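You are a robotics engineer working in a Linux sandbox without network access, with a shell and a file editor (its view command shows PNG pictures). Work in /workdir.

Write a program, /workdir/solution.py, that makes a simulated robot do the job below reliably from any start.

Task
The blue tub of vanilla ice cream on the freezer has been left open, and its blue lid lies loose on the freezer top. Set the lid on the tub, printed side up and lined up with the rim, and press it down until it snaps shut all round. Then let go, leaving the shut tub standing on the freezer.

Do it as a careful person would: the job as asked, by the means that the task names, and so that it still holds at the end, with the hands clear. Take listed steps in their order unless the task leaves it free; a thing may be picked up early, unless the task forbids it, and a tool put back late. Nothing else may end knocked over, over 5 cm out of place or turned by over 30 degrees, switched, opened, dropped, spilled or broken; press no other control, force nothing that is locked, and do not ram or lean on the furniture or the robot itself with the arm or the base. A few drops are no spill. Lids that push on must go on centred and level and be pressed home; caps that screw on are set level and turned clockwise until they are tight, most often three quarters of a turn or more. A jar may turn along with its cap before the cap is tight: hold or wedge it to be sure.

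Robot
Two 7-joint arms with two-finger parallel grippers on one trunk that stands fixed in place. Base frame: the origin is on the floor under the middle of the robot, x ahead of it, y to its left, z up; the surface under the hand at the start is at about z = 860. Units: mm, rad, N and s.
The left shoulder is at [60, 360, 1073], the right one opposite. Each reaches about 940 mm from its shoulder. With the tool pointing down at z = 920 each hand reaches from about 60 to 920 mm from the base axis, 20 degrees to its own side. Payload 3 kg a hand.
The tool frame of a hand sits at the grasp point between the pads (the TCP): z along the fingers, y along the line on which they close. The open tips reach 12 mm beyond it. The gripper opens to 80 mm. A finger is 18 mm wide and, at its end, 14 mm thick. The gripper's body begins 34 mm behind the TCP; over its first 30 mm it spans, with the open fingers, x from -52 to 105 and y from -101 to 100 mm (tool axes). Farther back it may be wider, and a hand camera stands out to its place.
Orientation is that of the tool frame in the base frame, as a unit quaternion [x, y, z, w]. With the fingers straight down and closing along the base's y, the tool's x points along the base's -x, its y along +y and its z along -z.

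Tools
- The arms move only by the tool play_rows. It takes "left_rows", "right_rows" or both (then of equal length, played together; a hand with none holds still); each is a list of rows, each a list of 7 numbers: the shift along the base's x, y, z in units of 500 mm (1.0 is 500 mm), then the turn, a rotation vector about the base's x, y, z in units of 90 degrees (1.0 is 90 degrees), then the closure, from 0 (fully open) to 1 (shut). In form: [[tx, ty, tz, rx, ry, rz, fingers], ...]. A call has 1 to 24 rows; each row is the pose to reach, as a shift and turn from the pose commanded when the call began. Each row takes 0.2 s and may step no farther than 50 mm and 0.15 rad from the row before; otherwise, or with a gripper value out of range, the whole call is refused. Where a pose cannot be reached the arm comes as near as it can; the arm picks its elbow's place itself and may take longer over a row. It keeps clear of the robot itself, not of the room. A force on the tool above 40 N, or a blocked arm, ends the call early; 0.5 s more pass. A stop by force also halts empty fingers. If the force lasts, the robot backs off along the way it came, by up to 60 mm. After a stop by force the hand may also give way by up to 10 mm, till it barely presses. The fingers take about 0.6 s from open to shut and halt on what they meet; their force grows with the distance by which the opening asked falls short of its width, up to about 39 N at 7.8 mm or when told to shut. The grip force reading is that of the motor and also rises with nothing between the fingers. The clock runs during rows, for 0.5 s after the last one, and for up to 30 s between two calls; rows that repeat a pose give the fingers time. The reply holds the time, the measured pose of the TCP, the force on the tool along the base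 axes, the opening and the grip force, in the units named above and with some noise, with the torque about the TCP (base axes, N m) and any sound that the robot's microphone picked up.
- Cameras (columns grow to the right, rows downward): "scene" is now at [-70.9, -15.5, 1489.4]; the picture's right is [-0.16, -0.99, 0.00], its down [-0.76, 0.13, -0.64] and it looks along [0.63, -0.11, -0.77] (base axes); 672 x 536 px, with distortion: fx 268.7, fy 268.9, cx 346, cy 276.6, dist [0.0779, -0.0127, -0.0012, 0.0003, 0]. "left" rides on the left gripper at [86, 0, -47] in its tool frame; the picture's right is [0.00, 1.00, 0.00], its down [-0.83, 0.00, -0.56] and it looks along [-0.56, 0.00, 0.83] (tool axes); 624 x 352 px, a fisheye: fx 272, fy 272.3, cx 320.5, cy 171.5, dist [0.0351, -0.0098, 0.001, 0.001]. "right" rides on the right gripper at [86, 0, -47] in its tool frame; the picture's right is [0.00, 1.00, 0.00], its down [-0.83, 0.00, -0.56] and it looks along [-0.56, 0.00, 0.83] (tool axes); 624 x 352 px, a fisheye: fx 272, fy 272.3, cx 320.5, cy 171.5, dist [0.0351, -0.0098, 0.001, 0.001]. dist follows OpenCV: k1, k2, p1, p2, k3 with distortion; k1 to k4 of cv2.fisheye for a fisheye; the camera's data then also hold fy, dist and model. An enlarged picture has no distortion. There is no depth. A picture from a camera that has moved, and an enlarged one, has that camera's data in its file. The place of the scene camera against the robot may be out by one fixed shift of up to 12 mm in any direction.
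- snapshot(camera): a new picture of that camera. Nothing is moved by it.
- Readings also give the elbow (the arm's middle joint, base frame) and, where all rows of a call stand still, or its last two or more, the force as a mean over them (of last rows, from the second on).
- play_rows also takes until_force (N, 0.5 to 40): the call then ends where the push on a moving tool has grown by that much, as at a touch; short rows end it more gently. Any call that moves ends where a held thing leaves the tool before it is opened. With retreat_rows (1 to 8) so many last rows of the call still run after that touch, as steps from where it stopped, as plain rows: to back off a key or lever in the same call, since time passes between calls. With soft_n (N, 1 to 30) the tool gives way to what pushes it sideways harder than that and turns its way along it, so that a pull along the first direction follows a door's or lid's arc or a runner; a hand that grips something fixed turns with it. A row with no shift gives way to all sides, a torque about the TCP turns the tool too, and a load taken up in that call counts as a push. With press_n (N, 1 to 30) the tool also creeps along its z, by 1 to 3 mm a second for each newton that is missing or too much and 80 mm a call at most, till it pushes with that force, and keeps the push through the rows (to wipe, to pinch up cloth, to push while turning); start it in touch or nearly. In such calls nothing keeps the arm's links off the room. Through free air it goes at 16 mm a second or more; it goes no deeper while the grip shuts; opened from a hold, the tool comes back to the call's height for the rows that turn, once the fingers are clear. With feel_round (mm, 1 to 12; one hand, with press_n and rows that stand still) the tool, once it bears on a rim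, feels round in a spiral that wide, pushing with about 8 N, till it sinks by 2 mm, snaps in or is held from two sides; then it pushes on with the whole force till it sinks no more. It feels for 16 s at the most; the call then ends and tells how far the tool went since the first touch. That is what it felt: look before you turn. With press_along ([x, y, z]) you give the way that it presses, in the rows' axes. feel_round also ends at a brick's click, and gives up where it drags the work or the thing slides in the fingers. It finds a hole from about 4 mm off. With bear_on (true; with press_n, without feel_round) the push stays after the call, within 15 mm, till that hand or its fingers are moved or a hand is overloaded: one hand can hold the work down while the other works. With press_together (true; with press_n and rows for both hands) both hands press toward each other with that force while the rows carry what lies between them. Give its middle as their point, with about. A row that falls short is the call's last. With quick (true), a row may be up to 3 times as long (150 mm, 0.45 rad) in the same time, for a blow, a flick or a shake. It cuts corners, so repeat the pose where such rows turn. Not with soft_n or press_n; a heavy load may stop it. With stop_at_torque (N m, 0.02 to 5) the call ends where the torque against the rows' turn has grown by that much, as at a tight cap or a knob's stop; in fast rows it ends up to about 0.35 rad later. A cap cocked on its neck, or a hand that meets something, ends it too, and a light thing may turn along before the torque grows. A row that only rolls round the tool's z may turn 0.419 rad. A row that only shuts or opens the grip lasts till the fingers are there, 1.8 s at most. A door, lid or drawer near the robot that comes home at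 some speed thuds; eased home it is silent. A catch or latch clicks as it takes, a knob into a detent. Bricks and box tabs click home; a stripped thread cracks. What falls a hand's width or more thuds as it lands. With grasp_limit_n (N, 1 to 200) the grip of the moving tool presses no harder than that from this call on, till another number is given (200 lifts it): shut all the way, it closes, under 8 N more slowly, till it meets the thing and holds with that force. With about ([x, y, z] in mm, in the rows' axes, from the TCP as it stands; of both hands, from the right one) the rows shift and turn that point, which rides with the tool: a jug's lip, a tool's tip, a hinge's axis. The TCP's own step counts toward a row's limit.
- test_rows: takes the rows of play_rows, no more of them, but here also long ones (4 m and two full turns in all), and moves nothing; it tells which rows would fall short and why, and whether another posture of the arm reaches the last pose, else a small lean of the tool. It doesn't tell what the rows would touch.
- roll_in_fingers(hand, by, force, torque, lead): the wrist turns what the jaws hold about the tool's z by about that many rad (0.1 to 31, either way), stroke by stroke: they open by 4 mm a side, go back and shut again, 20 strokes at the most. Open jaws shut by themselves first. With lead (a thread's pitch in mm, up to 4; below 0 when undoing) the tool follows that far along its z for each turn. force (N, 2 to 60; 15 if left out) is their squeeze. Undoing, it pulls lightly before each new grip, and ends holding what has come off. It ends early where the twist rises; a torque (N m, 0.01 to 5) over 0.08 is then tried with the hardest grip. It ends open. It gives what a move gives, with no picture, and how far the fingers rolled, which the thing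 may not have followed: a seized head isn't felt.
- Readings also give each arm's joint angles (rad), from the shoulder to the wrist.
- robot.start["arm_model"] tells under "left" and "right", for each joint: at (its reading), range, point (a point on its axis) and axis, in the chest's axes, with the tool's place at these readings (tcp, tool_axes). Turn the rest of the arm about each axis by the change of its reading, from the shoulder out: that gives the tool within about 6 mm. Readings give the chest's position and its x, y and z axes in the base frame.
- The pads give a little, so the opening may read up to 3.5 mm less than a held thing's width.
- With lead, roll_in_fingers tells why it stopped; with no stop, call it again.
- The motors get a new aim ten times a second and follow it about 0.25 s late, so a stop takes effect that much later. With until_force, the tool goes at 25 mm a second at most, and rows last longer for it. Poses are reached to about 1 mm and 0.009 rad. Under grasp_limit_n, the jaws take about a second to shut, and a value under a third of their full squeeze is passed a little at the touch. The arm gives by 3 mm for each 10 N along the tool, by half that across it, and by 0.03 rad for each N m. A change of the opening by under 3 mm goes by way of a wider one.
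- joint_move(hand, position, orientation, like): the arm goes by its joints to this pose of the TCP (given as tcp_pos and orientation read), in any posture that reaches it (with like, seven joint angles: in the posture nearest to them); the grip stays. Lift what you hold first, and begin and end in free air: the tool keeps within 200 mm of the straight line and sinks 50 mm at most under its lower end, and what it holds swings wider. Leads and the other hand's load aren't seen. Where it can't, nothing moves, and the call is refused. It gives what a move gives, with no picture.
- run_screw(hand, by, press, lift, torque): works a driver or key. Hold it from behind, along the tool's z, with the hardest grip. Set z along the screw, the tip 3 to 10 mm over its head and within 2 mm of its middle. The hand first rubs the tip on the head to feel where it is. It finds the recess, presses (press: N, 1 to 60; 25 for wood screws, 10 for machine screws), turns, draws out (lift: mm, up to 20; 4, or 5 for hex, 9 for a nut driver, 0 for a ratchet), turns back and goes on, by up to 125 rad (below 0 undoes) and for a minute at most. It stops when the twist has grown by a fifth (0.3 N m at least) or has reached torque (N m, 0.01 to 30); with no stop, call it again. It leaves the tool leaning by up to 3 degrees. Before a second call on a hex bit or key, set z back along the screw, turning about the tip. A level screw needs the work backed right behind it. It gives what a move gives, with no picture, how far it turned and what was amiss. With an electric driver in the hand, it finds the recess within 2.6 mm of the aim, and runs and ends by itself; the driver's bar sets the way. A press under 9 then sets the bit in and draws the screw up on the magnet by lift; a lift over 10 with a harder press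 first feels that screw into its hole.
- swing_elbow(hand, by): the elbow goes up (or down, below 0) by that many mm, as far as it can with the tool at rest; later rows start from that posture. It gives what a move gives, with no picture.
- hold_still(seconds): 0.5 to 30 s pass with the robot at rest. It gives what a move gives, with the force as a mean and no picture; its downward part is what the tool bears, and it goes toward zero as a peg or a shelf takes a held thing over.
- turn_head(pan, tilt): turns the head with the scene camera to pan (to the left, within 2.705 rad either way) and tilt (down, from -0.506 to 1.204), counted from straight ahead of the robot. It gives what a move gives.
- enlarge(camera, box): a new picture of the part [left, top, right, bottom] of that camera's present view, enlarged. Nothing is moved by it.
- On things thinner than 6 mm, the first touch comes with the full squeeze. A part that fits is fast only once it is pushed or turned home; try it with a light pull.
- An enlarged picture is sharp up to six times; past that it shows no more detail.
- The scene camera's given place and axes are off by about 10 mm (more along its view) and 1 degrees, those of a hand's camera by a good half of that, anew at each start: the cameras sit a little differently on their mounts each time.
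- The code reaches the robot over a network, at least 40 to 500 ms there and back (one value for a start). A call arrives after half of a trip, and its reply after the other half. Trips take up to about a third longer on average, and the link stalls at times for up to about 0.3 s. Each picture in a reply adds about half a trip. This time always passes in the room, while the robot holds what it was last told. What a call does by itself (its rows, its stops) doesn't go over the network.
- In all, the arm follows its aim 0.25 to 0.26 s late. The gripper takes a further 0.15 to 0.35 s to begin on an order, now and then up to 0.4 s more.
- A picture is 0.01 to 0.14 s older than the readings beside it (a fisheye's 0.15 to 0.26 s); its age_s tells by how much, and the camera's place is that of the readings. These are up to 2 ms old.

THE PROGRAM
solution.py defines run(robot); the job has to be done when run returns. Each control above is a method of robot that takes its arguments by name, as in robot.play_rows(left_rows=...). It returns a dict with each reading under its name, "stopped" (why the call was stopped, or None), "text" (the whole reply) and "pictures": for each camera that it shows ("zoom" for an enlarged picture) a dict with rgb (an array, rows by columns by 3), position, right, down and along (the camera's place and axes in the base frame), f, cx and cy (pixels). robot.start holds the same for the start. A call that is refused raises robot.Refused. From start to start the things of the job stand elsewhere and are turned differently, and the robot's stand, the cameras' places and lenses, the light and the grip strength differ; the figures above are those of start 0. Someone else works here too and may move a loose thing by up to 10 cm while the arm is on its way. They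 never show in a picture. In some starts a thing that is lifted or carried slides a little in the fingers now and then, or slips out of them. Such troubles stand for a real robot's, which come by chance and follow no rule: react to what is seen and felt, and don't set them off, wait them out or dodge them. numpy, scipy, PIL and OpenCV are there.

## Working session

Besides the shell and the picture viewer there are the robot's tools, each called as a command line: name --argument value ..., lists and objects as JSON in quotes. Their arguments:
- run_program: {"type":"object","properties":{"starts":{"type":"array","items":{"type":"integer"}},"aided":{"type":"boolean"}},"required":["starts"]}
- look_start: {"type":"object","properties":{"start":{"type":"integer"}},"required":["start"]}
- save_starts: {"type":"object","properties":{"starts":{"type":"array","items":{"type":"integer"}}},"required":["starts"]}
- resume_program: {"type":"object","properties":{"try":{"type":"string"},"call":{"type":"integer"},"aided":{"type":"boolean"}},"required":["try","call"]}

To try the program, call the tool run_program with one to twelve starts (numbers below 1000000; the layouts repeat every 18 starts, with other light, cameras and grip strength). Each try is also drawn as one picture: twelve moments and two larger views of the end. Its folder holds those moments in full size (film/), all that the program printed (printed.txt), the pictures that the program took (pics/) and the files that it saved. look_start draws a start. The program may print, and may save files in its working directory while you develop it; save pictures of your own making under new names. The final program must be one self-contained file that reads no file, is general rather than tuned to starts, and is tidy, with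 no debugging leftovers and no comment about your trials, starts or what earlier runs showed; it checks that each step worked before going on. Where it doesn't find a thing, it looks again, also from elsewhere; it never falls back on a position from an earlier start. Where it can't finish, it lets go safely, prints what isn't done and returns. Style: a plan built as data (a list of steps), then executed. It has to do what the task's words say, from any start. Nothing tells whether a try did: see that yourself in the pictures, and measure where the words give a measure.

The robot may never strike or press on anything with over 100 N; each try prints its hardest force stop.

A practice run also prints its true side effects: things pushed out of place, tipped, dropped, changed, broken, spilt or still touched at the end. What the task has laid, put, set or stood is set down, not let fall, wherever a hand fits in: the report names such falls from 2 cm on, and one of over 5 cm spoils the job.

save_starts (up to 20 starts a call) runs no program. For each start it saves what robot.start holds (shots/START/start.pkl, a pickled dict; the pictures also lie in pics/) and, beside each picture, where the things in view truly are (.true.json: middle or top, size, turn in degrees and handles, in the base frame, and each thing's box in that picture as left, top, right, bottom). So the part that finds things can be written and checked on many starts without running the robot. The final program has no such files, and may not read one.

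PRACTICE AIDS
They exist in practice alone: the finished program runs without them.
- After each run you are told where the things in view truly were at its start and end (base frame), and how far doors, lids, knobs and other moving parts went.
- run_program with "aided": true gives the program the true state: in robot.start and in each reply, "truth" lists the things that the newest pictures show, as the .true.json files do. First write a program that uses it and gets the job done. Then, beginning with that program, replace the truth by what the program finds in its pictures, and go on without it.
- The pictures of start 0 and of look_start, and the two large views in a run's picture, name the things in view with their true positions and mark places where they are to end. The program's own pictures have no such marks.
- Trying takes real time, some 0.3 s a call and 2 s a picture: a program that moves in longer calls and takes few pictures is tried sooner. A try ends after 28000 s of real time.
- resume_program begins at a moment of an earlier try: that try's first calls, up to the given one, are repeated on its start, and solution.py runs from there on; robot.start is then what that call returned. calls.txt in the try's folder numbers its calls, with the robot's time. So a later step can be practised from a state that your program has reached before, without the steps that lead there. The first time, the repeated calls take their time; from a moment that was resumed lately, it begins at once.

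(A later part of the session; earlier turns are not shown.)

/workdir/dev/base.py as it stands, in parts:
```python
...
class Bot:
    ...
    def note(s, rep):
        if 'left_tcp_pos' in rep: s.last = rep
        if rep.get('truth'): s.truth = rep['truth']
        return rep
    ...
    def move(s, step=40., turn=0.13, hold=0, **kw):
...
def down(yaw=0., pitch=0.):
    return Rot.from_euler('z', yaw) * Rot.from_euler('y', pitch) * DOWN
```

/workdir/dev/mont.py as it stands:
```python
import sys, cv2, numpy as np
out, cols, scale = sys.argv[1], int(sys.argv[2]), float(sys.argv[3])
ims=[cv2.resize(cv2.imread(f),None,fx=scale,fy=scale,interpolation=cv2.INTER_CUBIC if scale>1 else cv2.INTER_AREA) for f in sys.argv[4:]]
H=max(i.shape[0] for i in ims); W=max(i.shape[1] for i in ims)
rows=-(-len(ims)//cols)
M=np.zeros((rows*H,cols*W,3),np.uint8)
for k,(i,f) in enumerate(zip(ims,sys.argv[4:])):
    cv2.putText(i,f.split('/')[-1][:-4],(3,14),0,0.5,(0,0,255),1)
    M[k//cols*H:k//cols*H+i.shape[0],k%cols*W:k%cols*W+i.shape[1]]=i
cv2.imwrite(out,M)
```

View /workdir/pics/a.png

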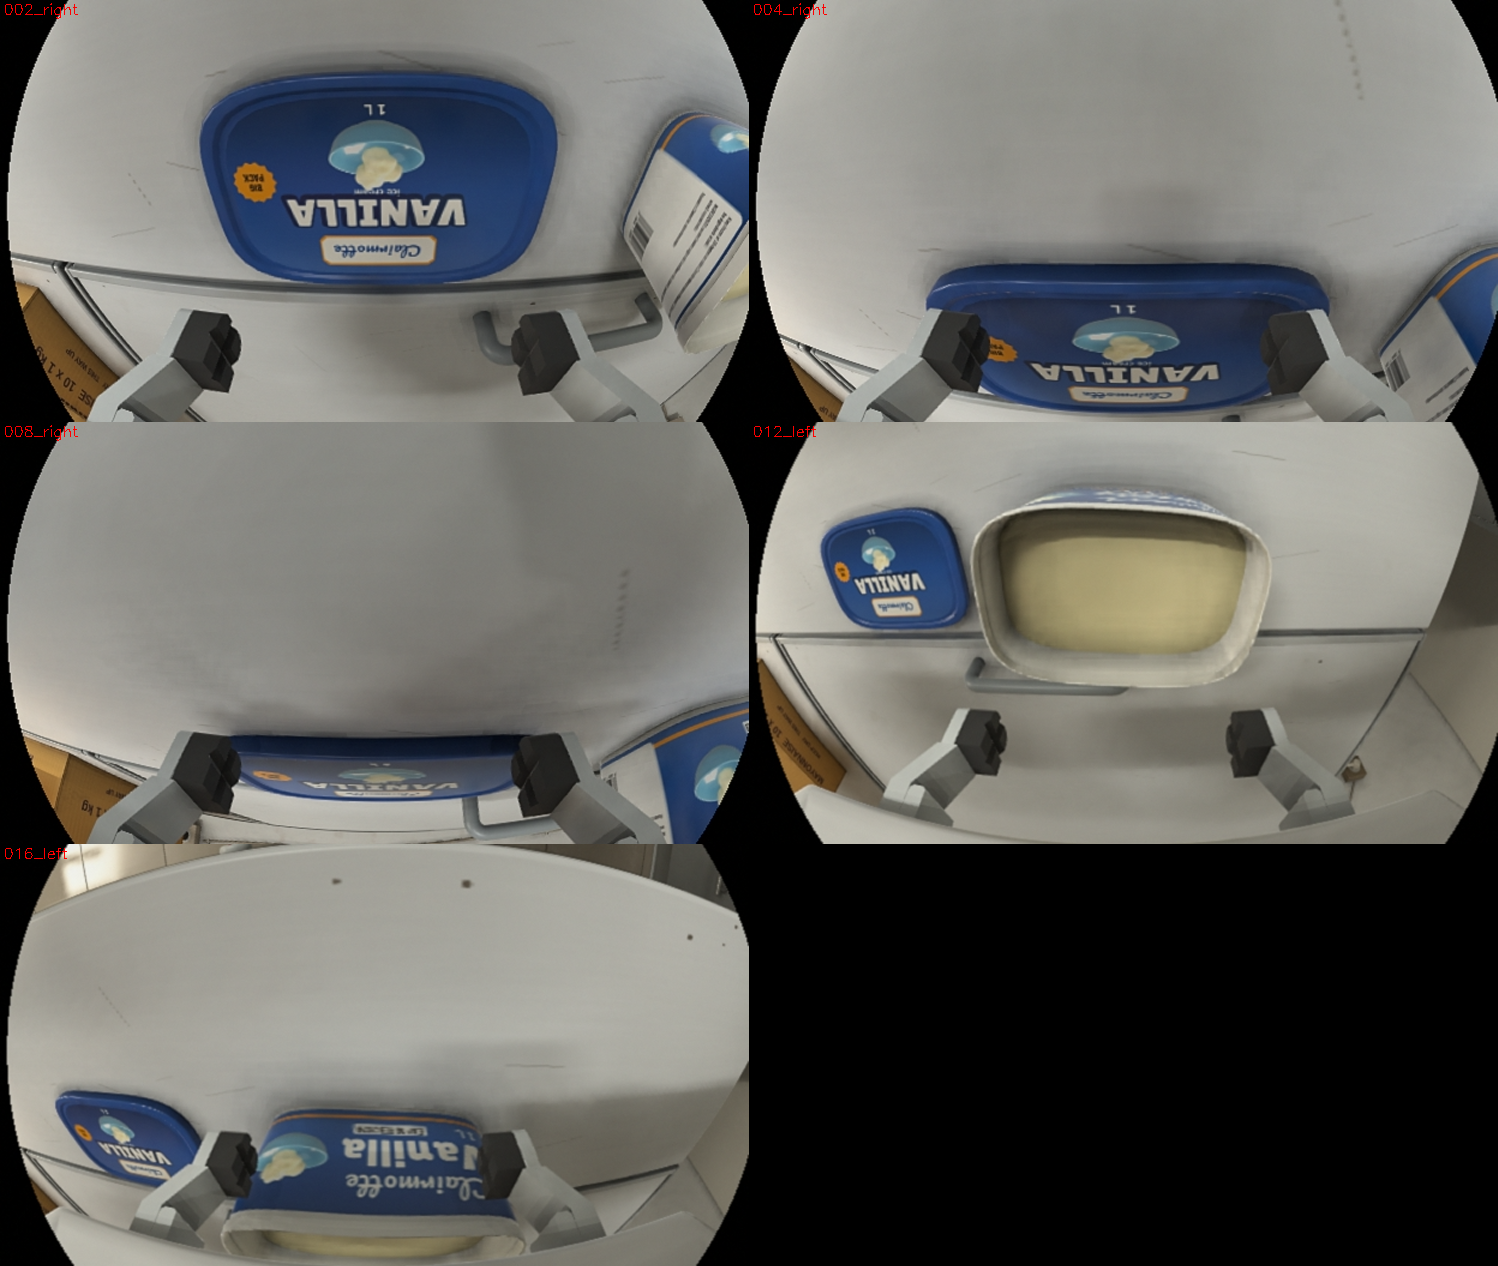

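View /workdir/pics/b.png

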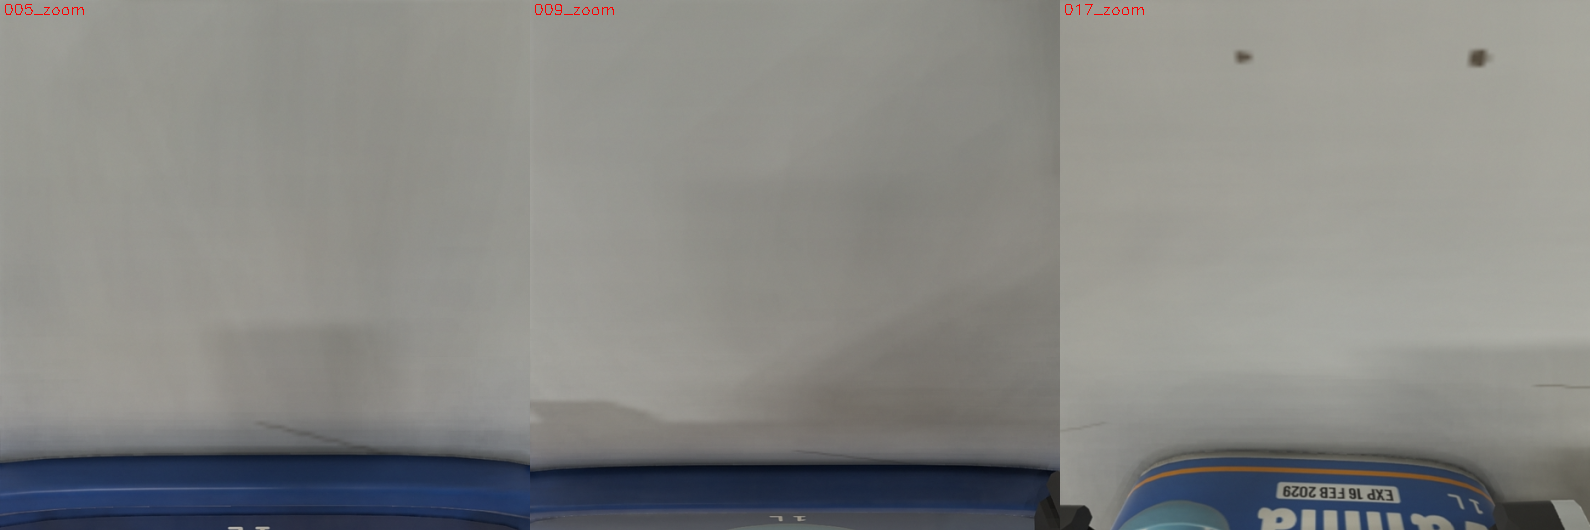

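```bash
cd /workdir; cat > dev/cam.py <<'EOF'
import numpy as np, cv2, json
def load(path):
    p=json.load(open(path+'.json')); p={k:(np.array(v) if isinstance(v,list) else v) for k,v in p.items()}
    p['rgb']=cv2.imread(path+'.png')[:,:,::-1].copy(); return p
def project(pic, P):
    d=np.asarray(P,float)-pic['position']
    x,y,z=d@pic['right'],d@pic['down'],d@pic['along']
    k=pic.get('dist')
    if pic.get('model')=='fisheye':
        r=np.hypot(x,y)+1e-9; t=np.arctan2(r,z); t2=t*t
        s=t*(1+t2*(k[0]+t2*(k[1]+t2*(k[2]+t2*k[3]))))/r
        u,v=x*s,y*s
    else:
        u,v=x/z,y/z
        if k is not None:
            r2=u*u+v*v; s=1+r2*(k[0]+r2*(k[1]+r2*k[4]))
            u,v=u*s+2*k[2]*u*v+k[3]*(r2+2*u*u), v*s+k[2]*(r2+2*v*v)+2*k[3]*u*v
    return np.stack([pic['cx']+pic['f']*u,pic['cy']+pic.get('fy',pic['f'])*v],-1)
def rectify(pic,c,yaw,z,half=(120,90),res=0.25):
    a=np.arange(-half[0],half[0],res); b=np.arange(-half[1],half[1],res)
    A,B=np.meshgrid(a,-b)
    X=c[0]+A*np.cos(yaw)-B*np.sin(yaw); Y=c[1]+A*np.sin(yaw)+B*np.cos(yaw)
    uv=project(pic,np.stack([X,Y,np.full_like(X,z)],-1)).astype(np.float32)
    return cv2.remap(pic['rgb'],uv[...,0],uv[...,1],cv2.INTER_CUBIC)
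EOF
python3 -c "
import sys; sys.path.insert(0,'dev')
from cam import *
a=rectify(load('runs/002_start0/pics/002_right'),(700,-150),np.radians(-90),869,(100,75))
b=rectify(load('runs/002_start0/pics/012_left'),(694,72),np.radians(-94),949,(100,75))
for im,(w,h) in ((a,(175,120)),(b,(163,112))):
    cv2.rectangle(im,(int(400-w*2),int(300-h*2)),(int(400+w*2),int(300+h*2)),(255,0,0),1)
cv2.imwrite('pics/a.png',np.hstack([a,b])[:,:,::-1])
"
cat dev/base.py > solution.py; cat >> solution.py <<'EOF'

def run(robot):
    b = Bot(robot)
    def probe(h, x, y, z0, z1, R=down(), g=1):
        b.move(**{h:([x,y,z0], R, g)})
        rep = b.move(**{h:([x,y,z1], R, g)}, step=1.0, until_force=2)
        p = rep[h+'_tcp_pos']
        r2 = b.note(robot.hold_still(seconds=0.5))
        print(x, y, p, rep[h+'_contact_force'], rep['stopped'], r2[h+'_tcp_pos'], r2[h+'_contact_force'], r2[h+'_width'])
        b.move(**{h:([x,y,z0], R, g)})
        return rep
    b.move(right=([600,-150,900], down(), 1))
    print(probe('right', 600,-150,885,865)['text'])
    probe('right', 600,-150,885,865, g=0)
    b.move(right=([600,-150,890], down(), 1))
    for x in (700, 670, 660, 655, 650, 645, 640, 636, 633):
        probe('right', x,-150,888,868)
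    b.move(right=([600,-250,1100], down(), 0))
    b.move(left=([638,76,1000], down(), 1))
    probe('left', 638,76,972,952)
EOF
```

```text
(no output)
```

View /workdir/pics/a.png

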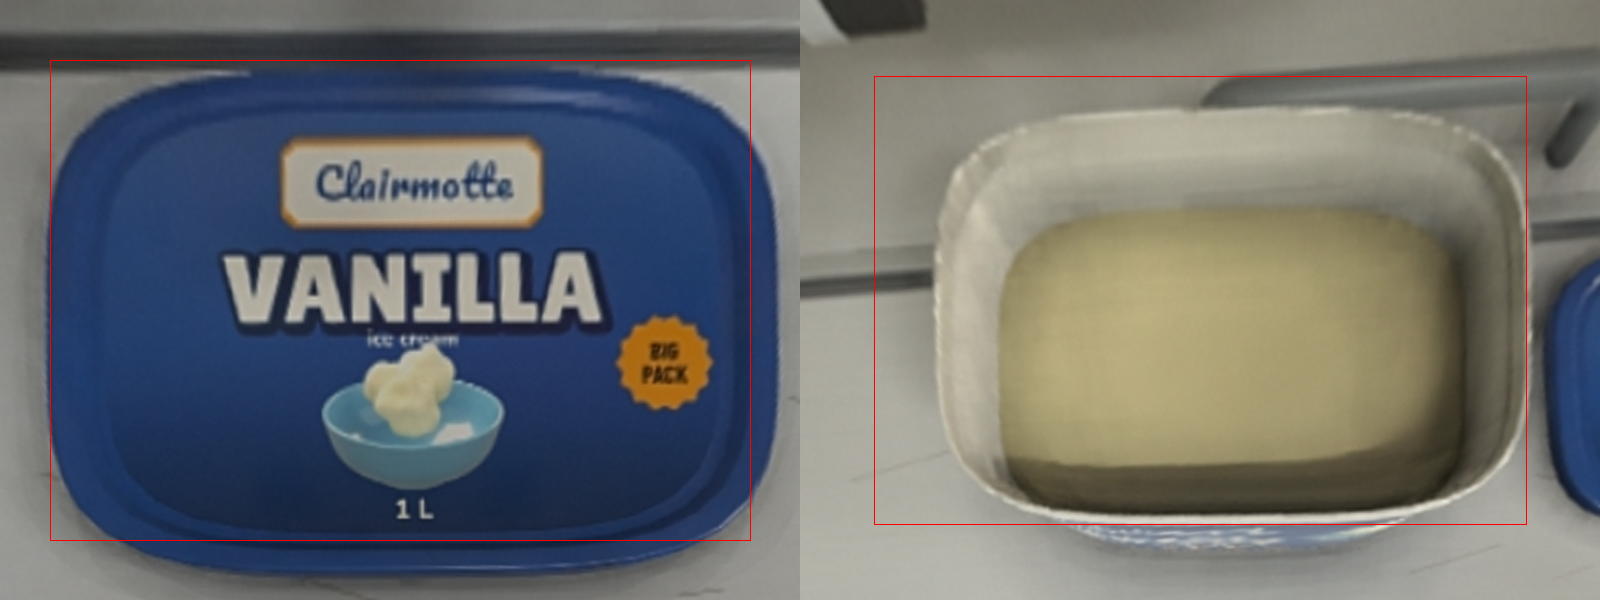

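run_program --starts '[0]' --aided true

```text
start 0: the program ran to its end; ended at 79 s after 52 calls; force stops 0; side effects: none; picture: runs/003_start0/film.png
truly, at the start (base frame, mm): ice cream tub middle [694.0, 72.0, 905.0], turned -94.0 degrees; lid middle [700.0, -150.0, 865.0], turned -90.0 degrees
truly, at the end (base frame, mm): ice cream tub middle [694.0, 72.0, 905.0], turned -94.0 degrees; lid middle [701.0, -150.0, 865.0], turned -90.0 degrees; left chest thermostat dial middle [486.0, -70.0, 668.0], turned to 90.0 degrees (shut 0.0, open 180.0)
truly, parts that move: left chest thermostat dial turns from 0 (shut) to 180 (open) degrees: 90 at the start, 90 to 90 on the way, 90 at the end; left freezer lid turns from 0 (shut) to 56 (open) degrees: -0 at the start, -0 to -0 on the way, -0 at the end
pped in row 10 (right hand): the force on the tool changed by as much as was asked; the commanded pose now lies on the row's line, as far along as the tool got [700.7, -149.7, 881.8] [-0.1, 0.7, 0.3] 0.0
670 -150 [669.5, -150.3, 881.6] [-0.8, 1.0, 0.2] stopped in row 9 (right hand): the force on the tool changed by as much as was asked; the commanded pose now lies on the row's line, as far along as the tool got [669.5, -150.3, 881.6] [0.3, 0.3, 1.5] 0.0
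660 -150 [660.3, -149.7, 881.8] [-0.2, -0.5, 0.6] stopped in row 9 (right hand): the force on the tool changed by as much as was asked; the commanded pose now lies on the row's line, as far along as the tool got [659.8, -149.8, 881.8] [0.9, 0.6, 0.3] 0.0
655 -150 [655.1, -149.6, 881.7] [-0.3, 0.2, -0.8] stopped in row 10 (right hand): the force on the tool changed by as much as was asked; the commanded pose now lies on the row's line, as far along as the tool got [655.1, -149.6, 881.7] [-0.1, 0.2, 0.7] 0.0
650 -150 [650.1, -149.8, 882.0] [0.0, 0.3, 0.1] stopped in row 10 (right hand): the force on the tool changed by as much as was asked; the commanded pose now lies on the row's line, as far along as the tool got [650.1, -149.8, 882.0] [-0.4, 0.5, -0.3] 0.0
645 -150 [645.4, -151.1, 881.7] [-0.4, 0.4, 1.3] stopped in row 8 (right hand): the force on the tool changed by as much as was asked; the commanded pose now lies on the row's line, as far along as the tool got [645.5, -151.1, 881.7] [0.3, -0.4, 0.6] 0.0
640 -150 [639.6, -150.2, 881.8] [-0.1, -0.1, 0.7] stopped in row 9 (right hand): the force on the tool changed by as much as was asked; the commanded pose now lies on the row's line, as far along as the tool got [639.6, -150.2, 881.8] [0.5, -0.3, 0.0] 0.0
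636 -150 [637.0, -150.6, 881.8] [0.5, 0.1, 0.2] stopped in row 9 (right hand): the force on the tool changed by as much as was asked; the commanded pose now lies on the row's line, as far along as the tool got [637.0, -150.6, 881.8] [-0.1, -0.1, 0.5] 0.0
633 -150 [634.5, -149.3, 881.8] [-0.2, -0.6, -0.2] stopped in row 10 (right hand): the force on the tool changed by as much as was asked; the commanded pose now lies on the row's line, as far along as the tool got [633.4, -149.2, 881.9] [0.4, -0.5, 0.6] 0.0
638 76 [638.2, 75.8, 961.5] [-0.3, -0.6, -0.3] stopped in row 15 (left hand): the force on the tool changed by as much as was asked; the commanded pose now lies on the row's line, as far along as the tool got [638.2, 75.8, 961.5] [0.3, 0.2, 0.7] 0.1
```

```bash
cd /workdir; head -c 2500 runs/003_start0/printed.txt; head -20 runs/003_start0/calls.txt
```

```text
600 -150 [599.6, -151.7, 872.4] [0.6, 0.4, 0.8] stopped in row 14 (right hand): the force on the tool changed by as much as was asked; the commanded pose now lies on the row's line, as far along as the tool got [599.6, -151.8, 872.4] [-0.5, 0.0, 0.0] 0.1
time: 6.6
left_tcp_pos: [520.2, 218.4, 1185.2]
left_orientation: [0.0, 1.0, 0.0, 0.0]
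left_contact_force: [-0.3, 0.4, -1.3]
left_torque: [0.0, 0.01, 0.0]
left_width: 79.8
left_finger_force: 0.0
left_joint angles: [0.122, -0.257, 0.157, 2.054, 0.04, 1.34, 0.265]
left_elbow: [56.7, 345.8, 1399.5]
right_tcp_pos: [599.6, -151.7, 872.4]
right_orientation: [-0.003, 1.0, 0.002, 0.003]
right_contact_force: [0.6, 0.4, 0.8]
right_torque: [-0.04, 0.01, -0.05]
right_width: 0.1
right_finger_force: 27.9
right_joint angles: [0.243, 0.379, 0.126, 2.122, -0.077, 0.637, 0.415]
right_elbow: [244.7, -304.6, 1335.0]
right joints allow a turn about the tool's z of: [2.269, -4.712]
chest position: [-0.1, -0.0, 1073.0]
chest axes: [[1.0, 0.0, 0.0], [0.0, 1.0, 0.0], [0.0, 0.0, 1.0]]
head pan, tilt: [-0.164, 0.873]
stopped in row 14 (right hand): the force on the tool changed by as much as was asked; the commanded pose now lies on the row's line, as far along as the tool got
600 -150 [598.6, -149.8, 872.4] [0.1, -0.2, 0.0] stopped in row 16 (right hand): the force on the tool changed by as much as was asked; the commanded pose now lies on the row's line, as far along as the tool got [598.6, -149.7, 872.4] [0.1, -0.1, -0.1] 79.9
700 -150 [700.8, -149.7, 881.8] [0.1, 0.3, 0.1] stopped in row 10 (right hand): the force on the tool changed by as much as was asked; the commanded pose now lies on the row's line, as far along as the tool got [700.7, -149.7, 881.8] [-0.1, 0.7, 0.3] 0.0
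670 -150 [669.5, -150.3, 881.6] [-0.8, 1.0, 0.2] stopped in row 9 (right hand): the force on the tool changed by as much as was asked; the commanded pose now lies on the row's line, as far along as the tool got [669.5, -150.3, 881.6] [0.3, 0.3, 1.5] 0.0
660 -150 [660.3, -149.7, 881.8] [-0.2, -0.5, 0.6] stopped in row 9 (right hand): the force on the tool changed by as much as was asked; the commanded pose now lies on the row's line, as far along as the tool got [659.8, -149.8, 881.8] [0.9, 0.6, 0.3] 0.0
655 -150 [655.1, -149.6, 881.7] [-0.3, 0.2, -0.8] stopped in row 10 (right hand): the force on the tool changed by as much as was asked; the commanded pose now lies on the row's line, as far along as the tool got [655.1, -149.6, 881.7] [-0.1, 0.2, 0.7] 0.0
651 2.0 s play_rows
2 3.1 s play_rows
3 6.6 s play_rows
4 7.8 s hold_still
5 8.7 s play_rows
6 10.1 s play_rows
7 14.0 s play_rows
8 15.2 s hold_still
9 16.1 s play_rows
10 17.6 s play_rows
11 18.9 s play_rows
12 21.6 s play_rows
13 22.8 s hold_still
14 23.7 s play_rows
15 24.7 s play_rows
16 27.1 s play_rows
17 28.3 s hold_still
18 29.3 s play_rows
19 30.2 s play_rows
20 32.7 s play_rows
```

```bash
cd /workdir; cat > dev/base.py <<'EOF'
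import numpy as np, cv2, pickle
from scipy.spatial.transform import Rotation as Rot
H=('left','right')
class Bot:
    def __init__(s, robot):
        s.r = robot; s.last = robot.start; s.truth = {}
        s.note(robot.start)
        s.cmd = {h: s.pose(h) for h in H}
    def note(s, rep):
        if 'left_tcp_pos' in rep: s.last = rep
        for t in rep.get('truth') or []: s.truth[t['name']] = t
        return rep
    def pose(s, h):
        return np.array(s.last[h+'_tcp_pos'], float), Rot.from_quat(s.last[h+'_orientation'])
    def sync(s):
        s.cmd = {h: s.pose(h) for h in H}
    def show(s, tag, hands=H):
        r = s.last
        snd = [l for l in r['text'].split('\n') if 'sound' in l or 'hear' in l]
        print(tag, r['time'], *[f"{h[0]} {r[h+'_tcp_pos']} F{r[h+'_contact_force']}" for h in hands], (r['stopped'] or '')[:90], snd or '')
    def look(s, cam='scene'):
        s.note(s.r.snapshot(camera=cam))
        for n in ('lid', 'ice cream tub'):
            t = s.truth[n]; print('   ', n, t['centre'], t['yaw'], t['tilt'], t['foot_top_z'], end='')
        print()
    def move(s, step=40., turn=0.13, hold=0, **kw):
        goals = {h: kw.pop(h) for h in H if h in kw}
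        for attempt in range(8):
            n = 1; d = {}
            for h, (p, R, g) in goals.items():
                p0, R0 = s.cmd[h]
                dp = np.array(p, float) - p0; dr = (R * R0.inv()).as_rotvec()
                d[h] = dp, dr, g
                n = max(n, int(np.ceil(np.linalg.norm(dp)/step)), int(np.ceil(np.linalg.norm(dr)/turn)))
            m = min(n, 24 - hold)
            rows = {h+'_rows': [[*(dp*min(k,m)/n/500), *(dr*min(k,m)/n/(np.pi/2)), g] for k in range(1, m+1+hold)] for h,(dp,dr,g) in d.items()}
            rep = s.note(s.r.play_rows(**rows, **kw))
            for h,(dp,dr,g) in d.items():
                s.cmd[h] = s.pose(h) if rep['stopped'] or kw.get('press_n') else (s.cmd[h][0]+dp*m/n, Rot.from_rotvec(dr*m/n)*s.cmd[h][1])
            if m == n or rep['stopped']: return rep
        return rep

DOWN = Rot.from_quat([0,1,0,0])
def down(yaw=0., pitch=0.):
    return Rot.from_euler('z', yaw) * Rot.from_euler('y', pitch) * DOWN
def vec(a): return np.array([np.cos(a), np.sin(a), 0])
UP=np.array([0,0,1.])
EOF
cat dev/base.py > solution.py; cat >> solution.py <<'EOF'

def run(robot):
    b = Bot(robot)
    b.move(right=([700,-150,890], down(), 0))
    b.move(right=([700,-150,879.8], down(), 0), step=3); b.show('press')
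    b.move(right=([620,-230,879.8], down(), 0), step=10); b.show('drag')
    b.move(right=([620,-230,960], down(), 0)); b.look('right')
    c = np.array(b.truth['lid']['centre']); c[2]=860
    a = np.radians(b.truth['lid']['yaw'])+np.pi   # direction to left hand
    tilt = np.radians(12)
    def grip(c, a, half, z, g=0.25):
        out = {}
        for h, ang in (('left', a+np.pi), ('right', a)):
            R = down(ang, -tilt)
            corner = c - vec(ang)*half + UP*z
            out[h] = (corner - R.apply([-9,0,12.4]), R, g)
        return out
    b.move(**grip(c, a, 105, 120)); b.show('above')
    print(b.last['text'])
    b.move(**grip(c, a, 105, 25)); b.show('low'); b.look()
    b.move(**grip(c, a, 95, 5.0), step=5); b.show('low'); b.look('right'); b.look('left')
    for half in (88, 86, 85, 84, 83, 82):
        b.move(**grip(c, a, half, 5.0), step=2, hold=2); b.show(f'sq {half}')
        if -b.last['right_contact_force'][1] > 5: break
    b.look('right'); b.look('left')
    b.move(**grip(c, a, half, 30), step=5); b.show('lift'); b.look('right')
    b.move(**grip(c, a, half, 125), step=15); b.show('lift'); b.look('right')
    t = np.array(b.truth['ice cream tub']['centre']); t[2]=860
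    at = np.radians(b.truth['ice cream tub']['yaw'])+np.pi
    b.move(**grip(t, at, half, 125), step=15); b.show('over'); b.look('right'); b.look('left')
    b.move(**grip(t, at, half, 100), step=5); b.show('over'); b.look('right'); b.look('left'); b.look()
EOF
```

```text
(no output)
```

run_program --starts '[0]' --aided true

```text
start 0: the program ran to its end; ended at 39 s after 30 calls; force stops 0; side effects: none; picture: runs/004_start0/film.png
truly, at the start (base frame, mm): ice cream tub middle [694.0, 72.0, 905.0], turned -94.0 degrees; lid middle [700.0, -150.0, 865.0], turned -90.0 degrees
truly, at the end (base frame, mm): ice cream tub middle [685.0, 50.0, 905.0], turned -90.0 degrees; lid middle [659.0, -188.0, 865.0], turned -90.0 degrees; left chest thermostat dial middle [486.0, -70.0, 668.0], turned to 90.0 degrees (shut 0.0, open 180.0); left freezer lid middle [1064.0, -3.0, 827.0], turned to -0.0 degrees (shut 0.0, open 56.0)
truly, parts that move: left chest thermostat dial turns from 0 (shut) to 180 (open) degrees: 90 at the start, 90 to 90 on the way, 90 at the end; left freezer lid turns from 0 (shut) to 56 (open) degrees: -0 at the start, -0 to -0 on the way, -0 at the end; left carton flap turns from 0 (shut) to 190 (open) degrees: 234.1 at the start, 234.1 to 234.1 on the way, 234.1 at the end; front carton flap turns from 0 (shut) to 190 (open) degrees: 255.9 at the start, 255.9 to 255.9 on the way, 255.9 at the end
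7.0, -305.8, 895.0] F[-0.3, 0.3, 0.1]  
    lid [659.0, -190.0, 865.0] -90.0 0 [860.0, 869.0]    ice cream tub [694.0, 72.0, 905.0] -94.0 0 [860.0, 949.0]
low 17.2 l [660.4, -84.0, 884.7] F[-0.8, 2.8, 14.2] r [658.5, -296.4, 875.4] F[0.3, 0.8, 0.1]  
    lid [659.0, -190.0, 865.0] -90.0 0 [860.0, 869.0]    ice cream tub [691.0, 66.0, 911.0] -93.0 5 [858.0, 964.0]
    lid [659.0, -190.0, 865.0] -90.0 0 [860.0, 869.0]    ice cream tub [691.0, 66.0, 911.0] -93.0 5 [858.0, 964.0]
sq 88 19.6 l [661.1, -89.6, 882.4] F[0.5, 1.9, 10.1] r [659.1, -289.2, 875.5] F[0.5, -0.9, -0.3]  
sq 86 20.9 l [660.2, -91.4, 882.1] F[0.3, 1.7, 9.4] r [659.1, -287.8, 875.6] F[0.7, 0.0, 0.0]  
sq 85 22.2 l [660.3, -92.5, 881.7] F[-0.6, 1.7, 8.6] r [659.3, -287.0, 875.8] F[-0.3, 0.2, -0.4]  
sq 84 23.5 l [660.0, -94.1, 880.2] F[0.0, 2.1, 8.6] r [659.3, -285.6, 875.4] F[-0.3, 0.1, -0.2]  
sq 83 24.8 l [659.8, -95.0, 880.2] F[-0.6, 0.7, 6.7] r [659.2, -284.7, 874.5] F[0.5, 0.7, 0.1]  
sq 82 26.1 l [659.8, -95.5, 880.2] F[0.8, 2.9, 7.7] r [659.4, -283.5, 875.0] F[-0.5, -1.9, -0.3]  
    lid [659.0, -188.0, 865.0] -90.0 0 [860.0, 870.0]    ice cream tub [690.0, 58.0, 920.0] -93.0 14 [855.0, 985.0]
    lid [659.0, -188.0, 865.0] -90.0 0 [860.0, 870.0]    ice cream tub [690.0, 58.0, 920.0] -93.0 14 [855.0, 985.0]
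lift 29.0 l [658.4, -95.9, 900.3] F[-1.1, 0.0, -0.1] r [659.1, -283.4, 900.5] F[-0.2, 0.1, 0.6]  
    lid [659.0, -188.0, 865.0] -90.0 0 [860.0, 869.0]    ice cream tub [685.0, 50.0, 905.0] -90.0 0 [860.0, 949.0]
lift 31.4 l [659.1, -95.8, 995.4] F[-0.2, 0.1, -0.4] r [659.4, -283.6, 993.9] F[-0.1, -0.1, -0.3]  
    lid [659.0, -188.0, 865.0] -90.0 0 [860.0, 869.0]    ice cream tub [685.0, 50.0, 905.0] -90.0 0 [860.0, 949.0]
over 35.7 l [685.3, 143.8, 995.6] F[-0.8, 1.1, -0.4] r [684.6, -42.8, 995.0] F[-1.2, 0.3, -0.2]  
    lid [659.0, -188.0, 865.0] -90.0 0 [860.0, 869.0]    ice cream tub [685.0, 50.0, 905.0] -90.0 0 [860.0, 949.0]
    lid [659.0, -188.0, 865.0] -90.0 0 [860.0, 869.0]    ice cream tub [685.0, 50.0, 905.0] -90.0 0 [860.0, 949.0]
over 38.0 l [684.3, 144.1, 970.4] F[0.7, -0.2, 0.3] r [684.4, -44.1, 969.8] F[-1.1, -0.2, -0.2]  
    lid [659.0, -188.0, 865.0] -90.0 0 [860.0, 869.0]    ice cream tub [685.0, 50.0, 905.0] -90.0 0 [860.0, 949.0]
    lid [659.0, -188.0, 865.0] -90.0 0 [860.0, 869.0]    ice cream tub [685.0, 50.0, 905.0] -90.0 0 [860.0, 949.0]
    lid [659.0, -188.0, 865.0] -90.0 0 [860.0, 869.0]    ice cream tub [685.0, 50.0, 905.0] -90.0 0 [860.0, 949.0]
```

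```bash
cd /workdir; head -30 runs/004_start0/printed.txt | cut -c1-200; P=runs/004_start0/pics; ls $P/*.png; python3 dev/mont.py pics/a.png 3 0.8 $(ls $P/*.png | tail -n +4 | head -6)
```

```text
press 3.7 l [520.0, 218.3, 1185.2] F[-0.6, 0.5, 0.0] r [699.9, -149.7, 881.8] F[-1.0, -1.3, 4.3]  
drag 6.8 l [520.1, 218.4, 1185.2] F[-0.5, 0.2, -0.9] r [619.3, -229.4, 881.4] F[1.3, 2.0, 5.3]  
    lid [659.0, -190.0, 865.0] -90.0 0 [860.0, 869.0]    ice cream tub [694.0, 72.0, 905.0] -94.0 0 [860.0, 949.0]
above 12.4 l [657.9, -73.1, 991.2] F[0.3, 0.1, 0.3] r [658.0, -305.8, 990.8] F[0.3, 0.7, -0.6]  
time: 12.4
left_tcp_pos: [657.9, -73.1, 991.2]
left_orientation: [0.703, 0.703, -0.074, 0.075]
left_contact_force: [0.3, 0.1, 0.3]
left_torque: [-0.01, 0.02, -0.01]
left_width: 60.1
left_finger_force: 0.0
left_joint angles: [0.314, 0.632, 0.363, 1.445, -0.045, 0.976, -0.949]
left_elbow: [290.5, 256.0, 1280.9]
right_tcp_pos: [658.0, -305.8, 990.8]
right_orientation: [-0.703, 0.703, 0.073, 0.074]
right_contact_force: [0.3, 0.7, -0.6]
right_torque: [0.0, -0.03, -0.02]
right_width: 59.8
right_finger_force: 0.0
right_joint angles: [-0.175, 0.243, 0.229, 1.983, 0.192, 0.92, -1.641]
right_elbow: [217.1, -367.6, 1362.2]
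left joints allow a turn about the tool's z of: [2.967, -3.316]
right joints allow a turn about the tool's z of: [3.84, -2.094]
chest position: [-0.1, -0.0, 1073.0]
chest axes: [[1.0, 0.0, 0.0], [0.0, 1.0, 0.0], [0.0, 0.0, 1.0]]
head pan, tilt: [-0.164, 0.873]
low 14.5 l [658.1, -74.5, 896.6] F[0.1, 0.5, 0.2] r [657.0, -305.8, 895.0] F[-0.3, 0.3, 0.1]  
    lid [659.0, -190.0, 865.0] -90.0 0 [860.0, 869.0]    ice cream tub [694.0, 72.0, 905.0] -94.0 0 [860.0, 949.0]
low 17.2 l [660.4, -84.0, 884.7] F[-0.8, 2.8, 14.2] r [658.5, -296.4, 875.4] F[0.3, 0.8, 0.1]  
    lid [659.0, -190.0, 865.0] -90.0 0 [860.0, 869.0]    ice cream tub [691.0, 66.0, 911.0] -93.0 5 [858.0, 964.0]
runs/004_start0/pics/000_left.png
runs/004_start0/pics/000_right.png
runs/004_start0/pics/000_scene.png
runs/004_start0/pics/006_right.png
runs/004_start0/pics/010_scene.png
runs/004_start0/pics/012_right.png
runs/004_start0/pics/013_left.png
runs/004_start0/pics/022_right.png
runs/004_start0/pics/023_left.png
runs/004_start0/pics/025_right.png
runs/004_start0/pics/028_right.png
runs/004_start0/pics/030_right.png
runs/004_start0/pics/031_left.png
runs/004_start0/pics/034_right.png
runs/004_start0/pics/035_left.png
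runs/004_start0/pics/036_scene.png
```

View /workdir/pics/a.png

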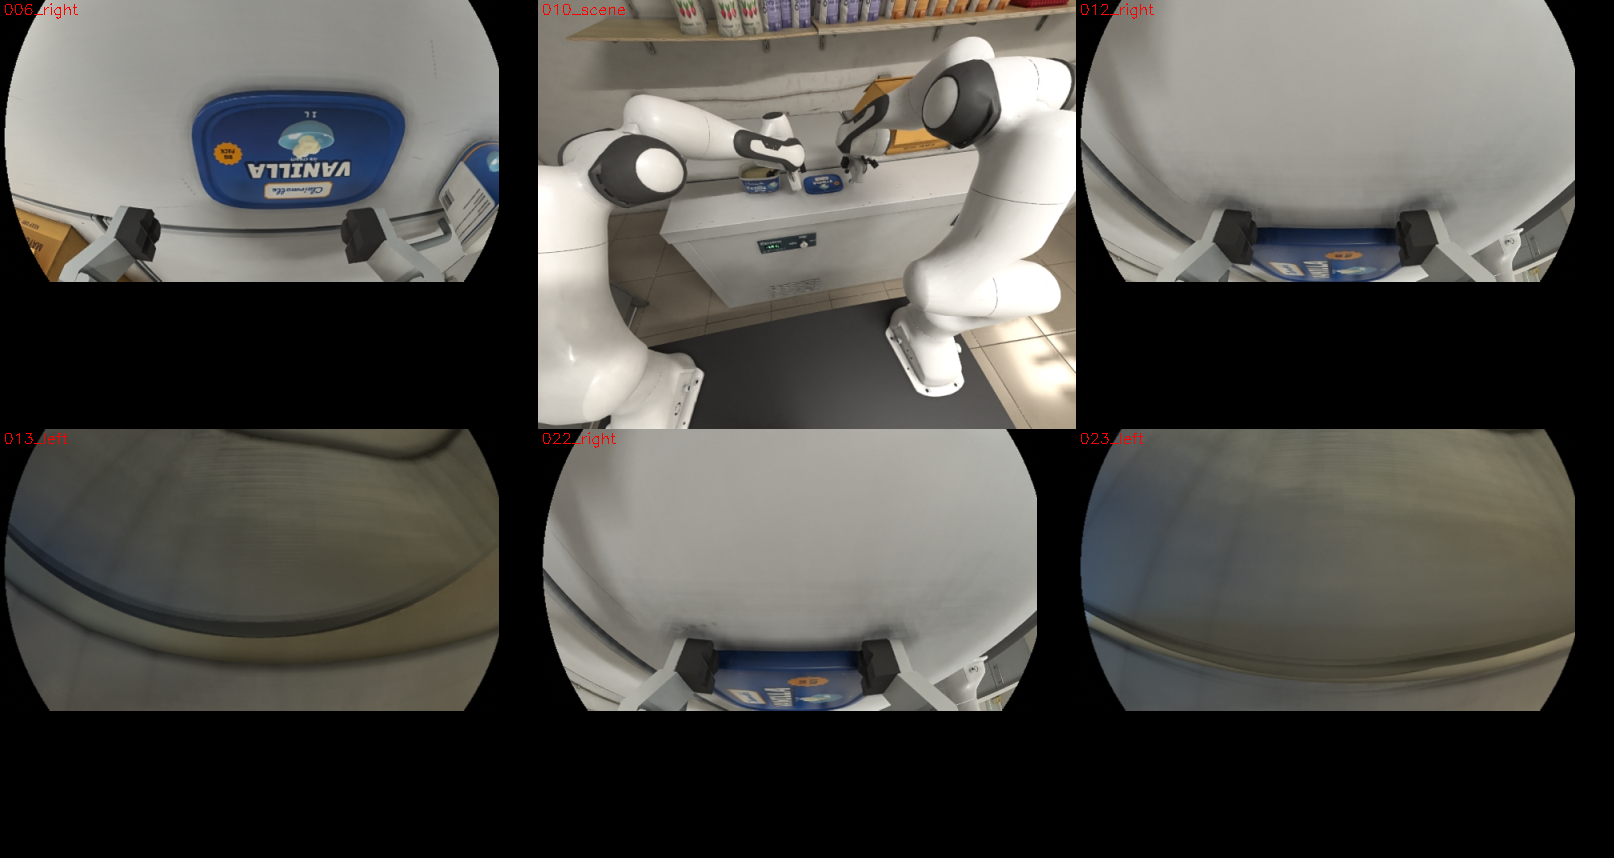

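```bash
cd /workdir; cat dev/base.py > solution.py; cat >> solution.py <<'EOF'

def run(robot):
    b = Bot(robot)
    sgn = 1
    for name, g, depth, R, step in [('open 5N', 0, 2, down(), 10), ('open 12N', 0, 4.5, down(), 10), ('open slow', 0, 2, down(), 2), ('shut', 1, 2, down(), 10), ('half', .4, 2, down(), 10),
                              ('tilt', 0.2, 2, down(0,-0.25), 10), ('tilt2', 0.2, 2, down(0,0.25), 10), ('roll', 1, 2, Rot.from_euler('x',0.2)*down(), 10)]:
        c = np.array(b.truth['lid']['centre']); c[2] = 869.4
        low = min(R.apply([x, y, 12.4])[2] for x in (-9,9) for y in (-14,14))
        p = c - UP*low
        b.move(right=(p+UP*10, R, g), hold=2)
        b.move(right=(p-UP*depth, R, g), step=3); b.show(name, ['right'])
        d = np.array([-30, 0, 0.]) if c[0] > 650 else np.array([30,0,0.])
        b.move(right=(p-UP*depth+d, R, g), step=step); b.show('drag', ['right'])
        b.move(right=(p+UP*40+d, R, g)); b.look('right')
EOF
```

```text
(no output)
```

run_program --starts '[0]' --aided true

```text
start 0: the program ran to its end; ended at 49 s after 40 calls; force stops 1, the hardest at 40 N; side effects: none; picture: runs/005_start0/film.png
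truly, at the start (base frame, mm): ice cream tub middle [694.0, 72.0, 905.0], turned -94.0 degrees; lid middle [700.0, -150.0, 865.0], turned -90.0 degrees
truly, at the end (base frame, mm): ice cream tub middle [694.0, 72.0, 905.0], turned -94.0 degrees; lid middle [657.0, -151.0, 865.0], turned -91.0 degrees; left chest thermostat dial middle [486.0, -70.0, 668.0], turned to 90.0 degrees (shut 0.0, open 180.0); left freezer lid middle [1064.0, -3.0, 827.0], turned to -0.0 degrees (shut 0.0, open 56.0)
truly, parts that move: left chest thermostat dial turns from 0 (shut) to 180 (open) degrees: 90 at the start, 90 to 90 on the way, 90 at the end; left freezer lid turns from 0 (shut) to 56 (open) degrees: -0 at the start, -0 to -0 on the way, -0 at the end
open 5N 4.1 r [699.9, -149.8, 881.8] F[0.7, -0.2, 3.5]  
drag 5.4 r [670.1, -150.2, 881.6] F[2.0, 0.3, 4.8]  
    lid [690.0, -150.0, 865.0] -90.0 0 [860.0, 869.0]    ice cream tub [694.0, 72.0, 905.0] -94.0 0 [860.0, 949.0]
open 12N 9.8 r [690.5, -149.4, 881.6] F[-0.6, 2.0, 7.6]  
drag 11.0 r [661.5, -150.4, 881.7] F[4.0, -1.1, 7.3]  
    lid [668.0, -151.0, 865.0] -90.0 0 [860.0, 869.0]    ice cream tub [694.0, 72.0, 905.0] -94.0 0 [860.0, 949.0]
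open slow 15.2 r [667.7, -151.3, 881.9] F[-1.5, -0.8, 3.9]  
drag 18.8 r [638.7, -151.3, 881.8] F[2.6, 0.8, 5.5]  
    lid [647.0, -150.0, 865.0] -90.0 0 [860.0, 869.0]    ice cream tub [694.0, 72.0, 905.0] -94.0 0 [860.0, 949.0]
shut 23.0 r [647.0, -149.9, 881.7] F[-1.1, 0.0, 4.4]  
drag 24.4 r [669.0, -150.5, 882.2] F[0.3, 1.0, 1.3] stopped in row 3 (right hand): the force on the tool passed its limit at 40 N (the reading 
    lid [661.0, -151.0, 865.0] -90.0 0 [860.0, 869.0]    ice cream tub [694.0, 72.0, 905.0] -94.0 0 [860.0, 949.0]
half 29.0 r [660.9, -150.6, 881.8] F[-1.6, -0.6, 4.1]  
drag 30.3 r [631.1, -151.4, 881.7] F[2.0, 0.2, 4.1]  
    lid [646.0, -151.0, 865.0] -91.0 0 [860.0, 869.0]    ice cream tub [694.0, 72.0, 905.0] -94.0 0 [860.0, 949.0]
tilt 34.6 r [646.1, -151.8, 883.5] F[0.4, -0.6, 3.9]  
drag 35.9 r [675.2, -152.1, 883.4] F[-1.7, -1.7, 4.3]  
    lid [665.0, -151.0, 865.0] -91.0 0 [860.0, 869.0]    ice cream tub [694.0, 72.0, 905.0] -94.0 0 [860.0, 949.0]
tilt2 40.8 r [665.2, -150.1, 883.6] F[-0.4, -0.3, 4.8]  
drag 42.1 r [635.2, -150.7, 883.5] F[1.3, 0.0, 4.2]  
    lid [642.0, -152.0, 865.0] -91.0 0 [860.0, 869.0]    ice cream tub [694.0, 72.0, 905.0] -94.0 0 [860.0, 949.0]
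roll 46.6 r [642.0, -151.9, 883.7] F[-0.4, -0.8, 3.2]  
drag 47.9 r [670.6, -152.6, 883.9] F[-1.3, -1.0, 4.7]  
    lid [657.0, -151.0, 865.0] -91.0 0 [860.0, 869.0]    ice cream tub [694.0, 72.0, 905.0] -94.0 0 [860.0, 949.0]
```

```bash
cd /workdir; cat $(ls -d runs/* | tail -1)/printed.txt | cut -c1-110
```

```text
open 5N 4.1 r [699.9, -149.8, 881.8] F[0.7, -0.2, 3.5]  
drag 5.4 r [670.1, -150.2, 881.6] F[2.0, 0.3, 4.8]  
    lid [690.0, -150.0, 865.0] -90.0 0 [860.0, 869.0]    ice cream tub [694.0, 72.0, 905.0] -94.0 0 [860.0, 94
open 12N 9.8 r [690.5, -149.4, 881.6] F[-0.6, 2.0, 7.6]  
drag 11.0 r [661.5, -150.4, 881.7] F[4.0, -1.1, 7.3]  
    lid [668.0, -151.0, 865.0] -90.0 0 [860.0, 869.0]    ice cream tub [694.0, 72.0, 905.0] -94.0 0 [860.0, 94
open slow 15.2 r [667.7, -151.3, 881.9] F[-1.5, -0.8, 3.9]  
drag 18.8 r [638.7, -151.3, 881.8] F[2.6, 0.8, 5.5]  
    lid [647.0, -150.0, 865.0] -90.0 0 [860.0, 869.0]    ice cream tub [694.0, 72.0, 905.0] -94.0 0 [860.0, 94
shut 23.0 r [647.0, -149.9, 881.7] F[-1.1, 0.0, 4.4]  
drag 24.4 r [669.0, -150.5, 882.2] F[0.3, 1.0, 1.3] stopped in row 3 (right hand): the force on the tool passe
    lid [661.0, -151.0, 865.0] -90.0 0 [860.0, 869.0]    ice cream tub [694.0, 72.0, 905.0] -94.0 0 [860.0, 94
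half 29.0 r [660.9, -150.6, 881.8] F[-1.6, -0.6, 4.1]  
drag 30.3 r [631.1, -151.4, 881.7] F[2.0, 0.2, 4.1]  
    lid [646.0, -151.0, 865.0] -91.0 0 [860.0, 869.0]    ice cream tub [694.0, 72.0, 905.0] -94.0 0 [860.0, 94
tilt 34.6 r [646.1, -151.8, 883.5] F[0.4, -0.6, 3.9]  
drag 35.9 r [675.2, -152.1, 883.4] F[-1.7, -1.7, 4.3]  
    lid [665.0, -151.0, 865.0] -91.0 0 [860.0, 869.0]    ice cream tub [694.0, 72.0, 905.0] -94.0 0 [860.0, 94
tilt2 40.8 r [665.2, -150.1, 883.6] F[-0.4, -0.3, 4.8]  
drag 42.1 r [635.2, -150.7, 883.5] F[1.3, 0.0, 4.2]  
    lid [642.0, -152.0, 865.0] -91.0 0 [860.0, 869.0]    ice cream tub [694.0, 72.0, 905.0] -94.0 0 [860.0, 94
roll 46.6 r [642.0, -151.9, 883.7] F[-0.4, -0.8, 3.2]  
drag 47.9 r [670.6, -152.6, 883.9] F[-1.3, -1.0, 4.7]  
    lid [657.0, -151.0, 865.0] -91.0 0 [860.0, 869.0]    ice cream tub [694.0, 72.0, 905.0] -94.0 0 [860.0, 94
```

```bash
cd /workdir; cat >> dev/base.py <<'EOF'
def grip(c, a, half, z, g=0.25, tilt=np.radians(12)):
    out = {}
    for h, ang in (('left', a+np.pi), ('right', a)):
        R = down(ang, -tilt)
        corner = c - vec(ang)*half + UP*z
        out[h] = (corner - R.apply([-9,0,12.4]), R, g)
    return out
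def tp(b, n):
    t = b.truth[n]; c = np.array(t['centre']); c[2] = 860
    return c, np.radians(t['yaw']) % np.pi
EOF
cat dev/base.py > solution.py; cat >> solution.py <<'EOF'

def run(robot):
    b = Bot(robot)
    c, a = tp(b, 'lid')
    b.move(**grip(c, a, 97, 130)); b.show('above'); b.look()
    c, a = tp(b, 'lid')
    b.move(**grip(c, a, 95, 25)); b.show('low')
    b.move(**grip(c, a, 95, 5.0), step=5); b.show('low')
    for half in (88, 86, 85, 84, 83, 82, 81):
        b.move(**grip(c, a, half, 5.0), step=2, hold=2); b.show(f'sq {half}')
        if (b.last['left_contact_force'][1]-b.last['right_contact_force'][1])/2 > 5: break
    b.look('right'); b.look('left')
    b.move(**grip(c, a, half, 30), step=5); b.show('lift'); b.look('right')
    b.move(**grip(c, a, half, 125), step=15); b.show('lift'); b.look('right')
    t, at = tp(b, 'ice cream tub')
    b.move(**grip((t+c)/2, (at+a)/2, half, 125), step=15, turn=0.04); b.show('over')
    b.move(**grip(t, at, half, 125), step=15, turn=0.04); b.show('over'); b.look('right'); b.look('left')
    b.move(**grip(t, at, half, 100), step=5); b.show('over'); b.look('right'); b.look('left'); b.look()
    for z in (95, 93, 91, 89, 87):
        b.move(**grip(t, at, half, z), step=2, hold=2); b.show(f'down {z}'); b.look('right')
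EOF
```

```text
(no output)
```

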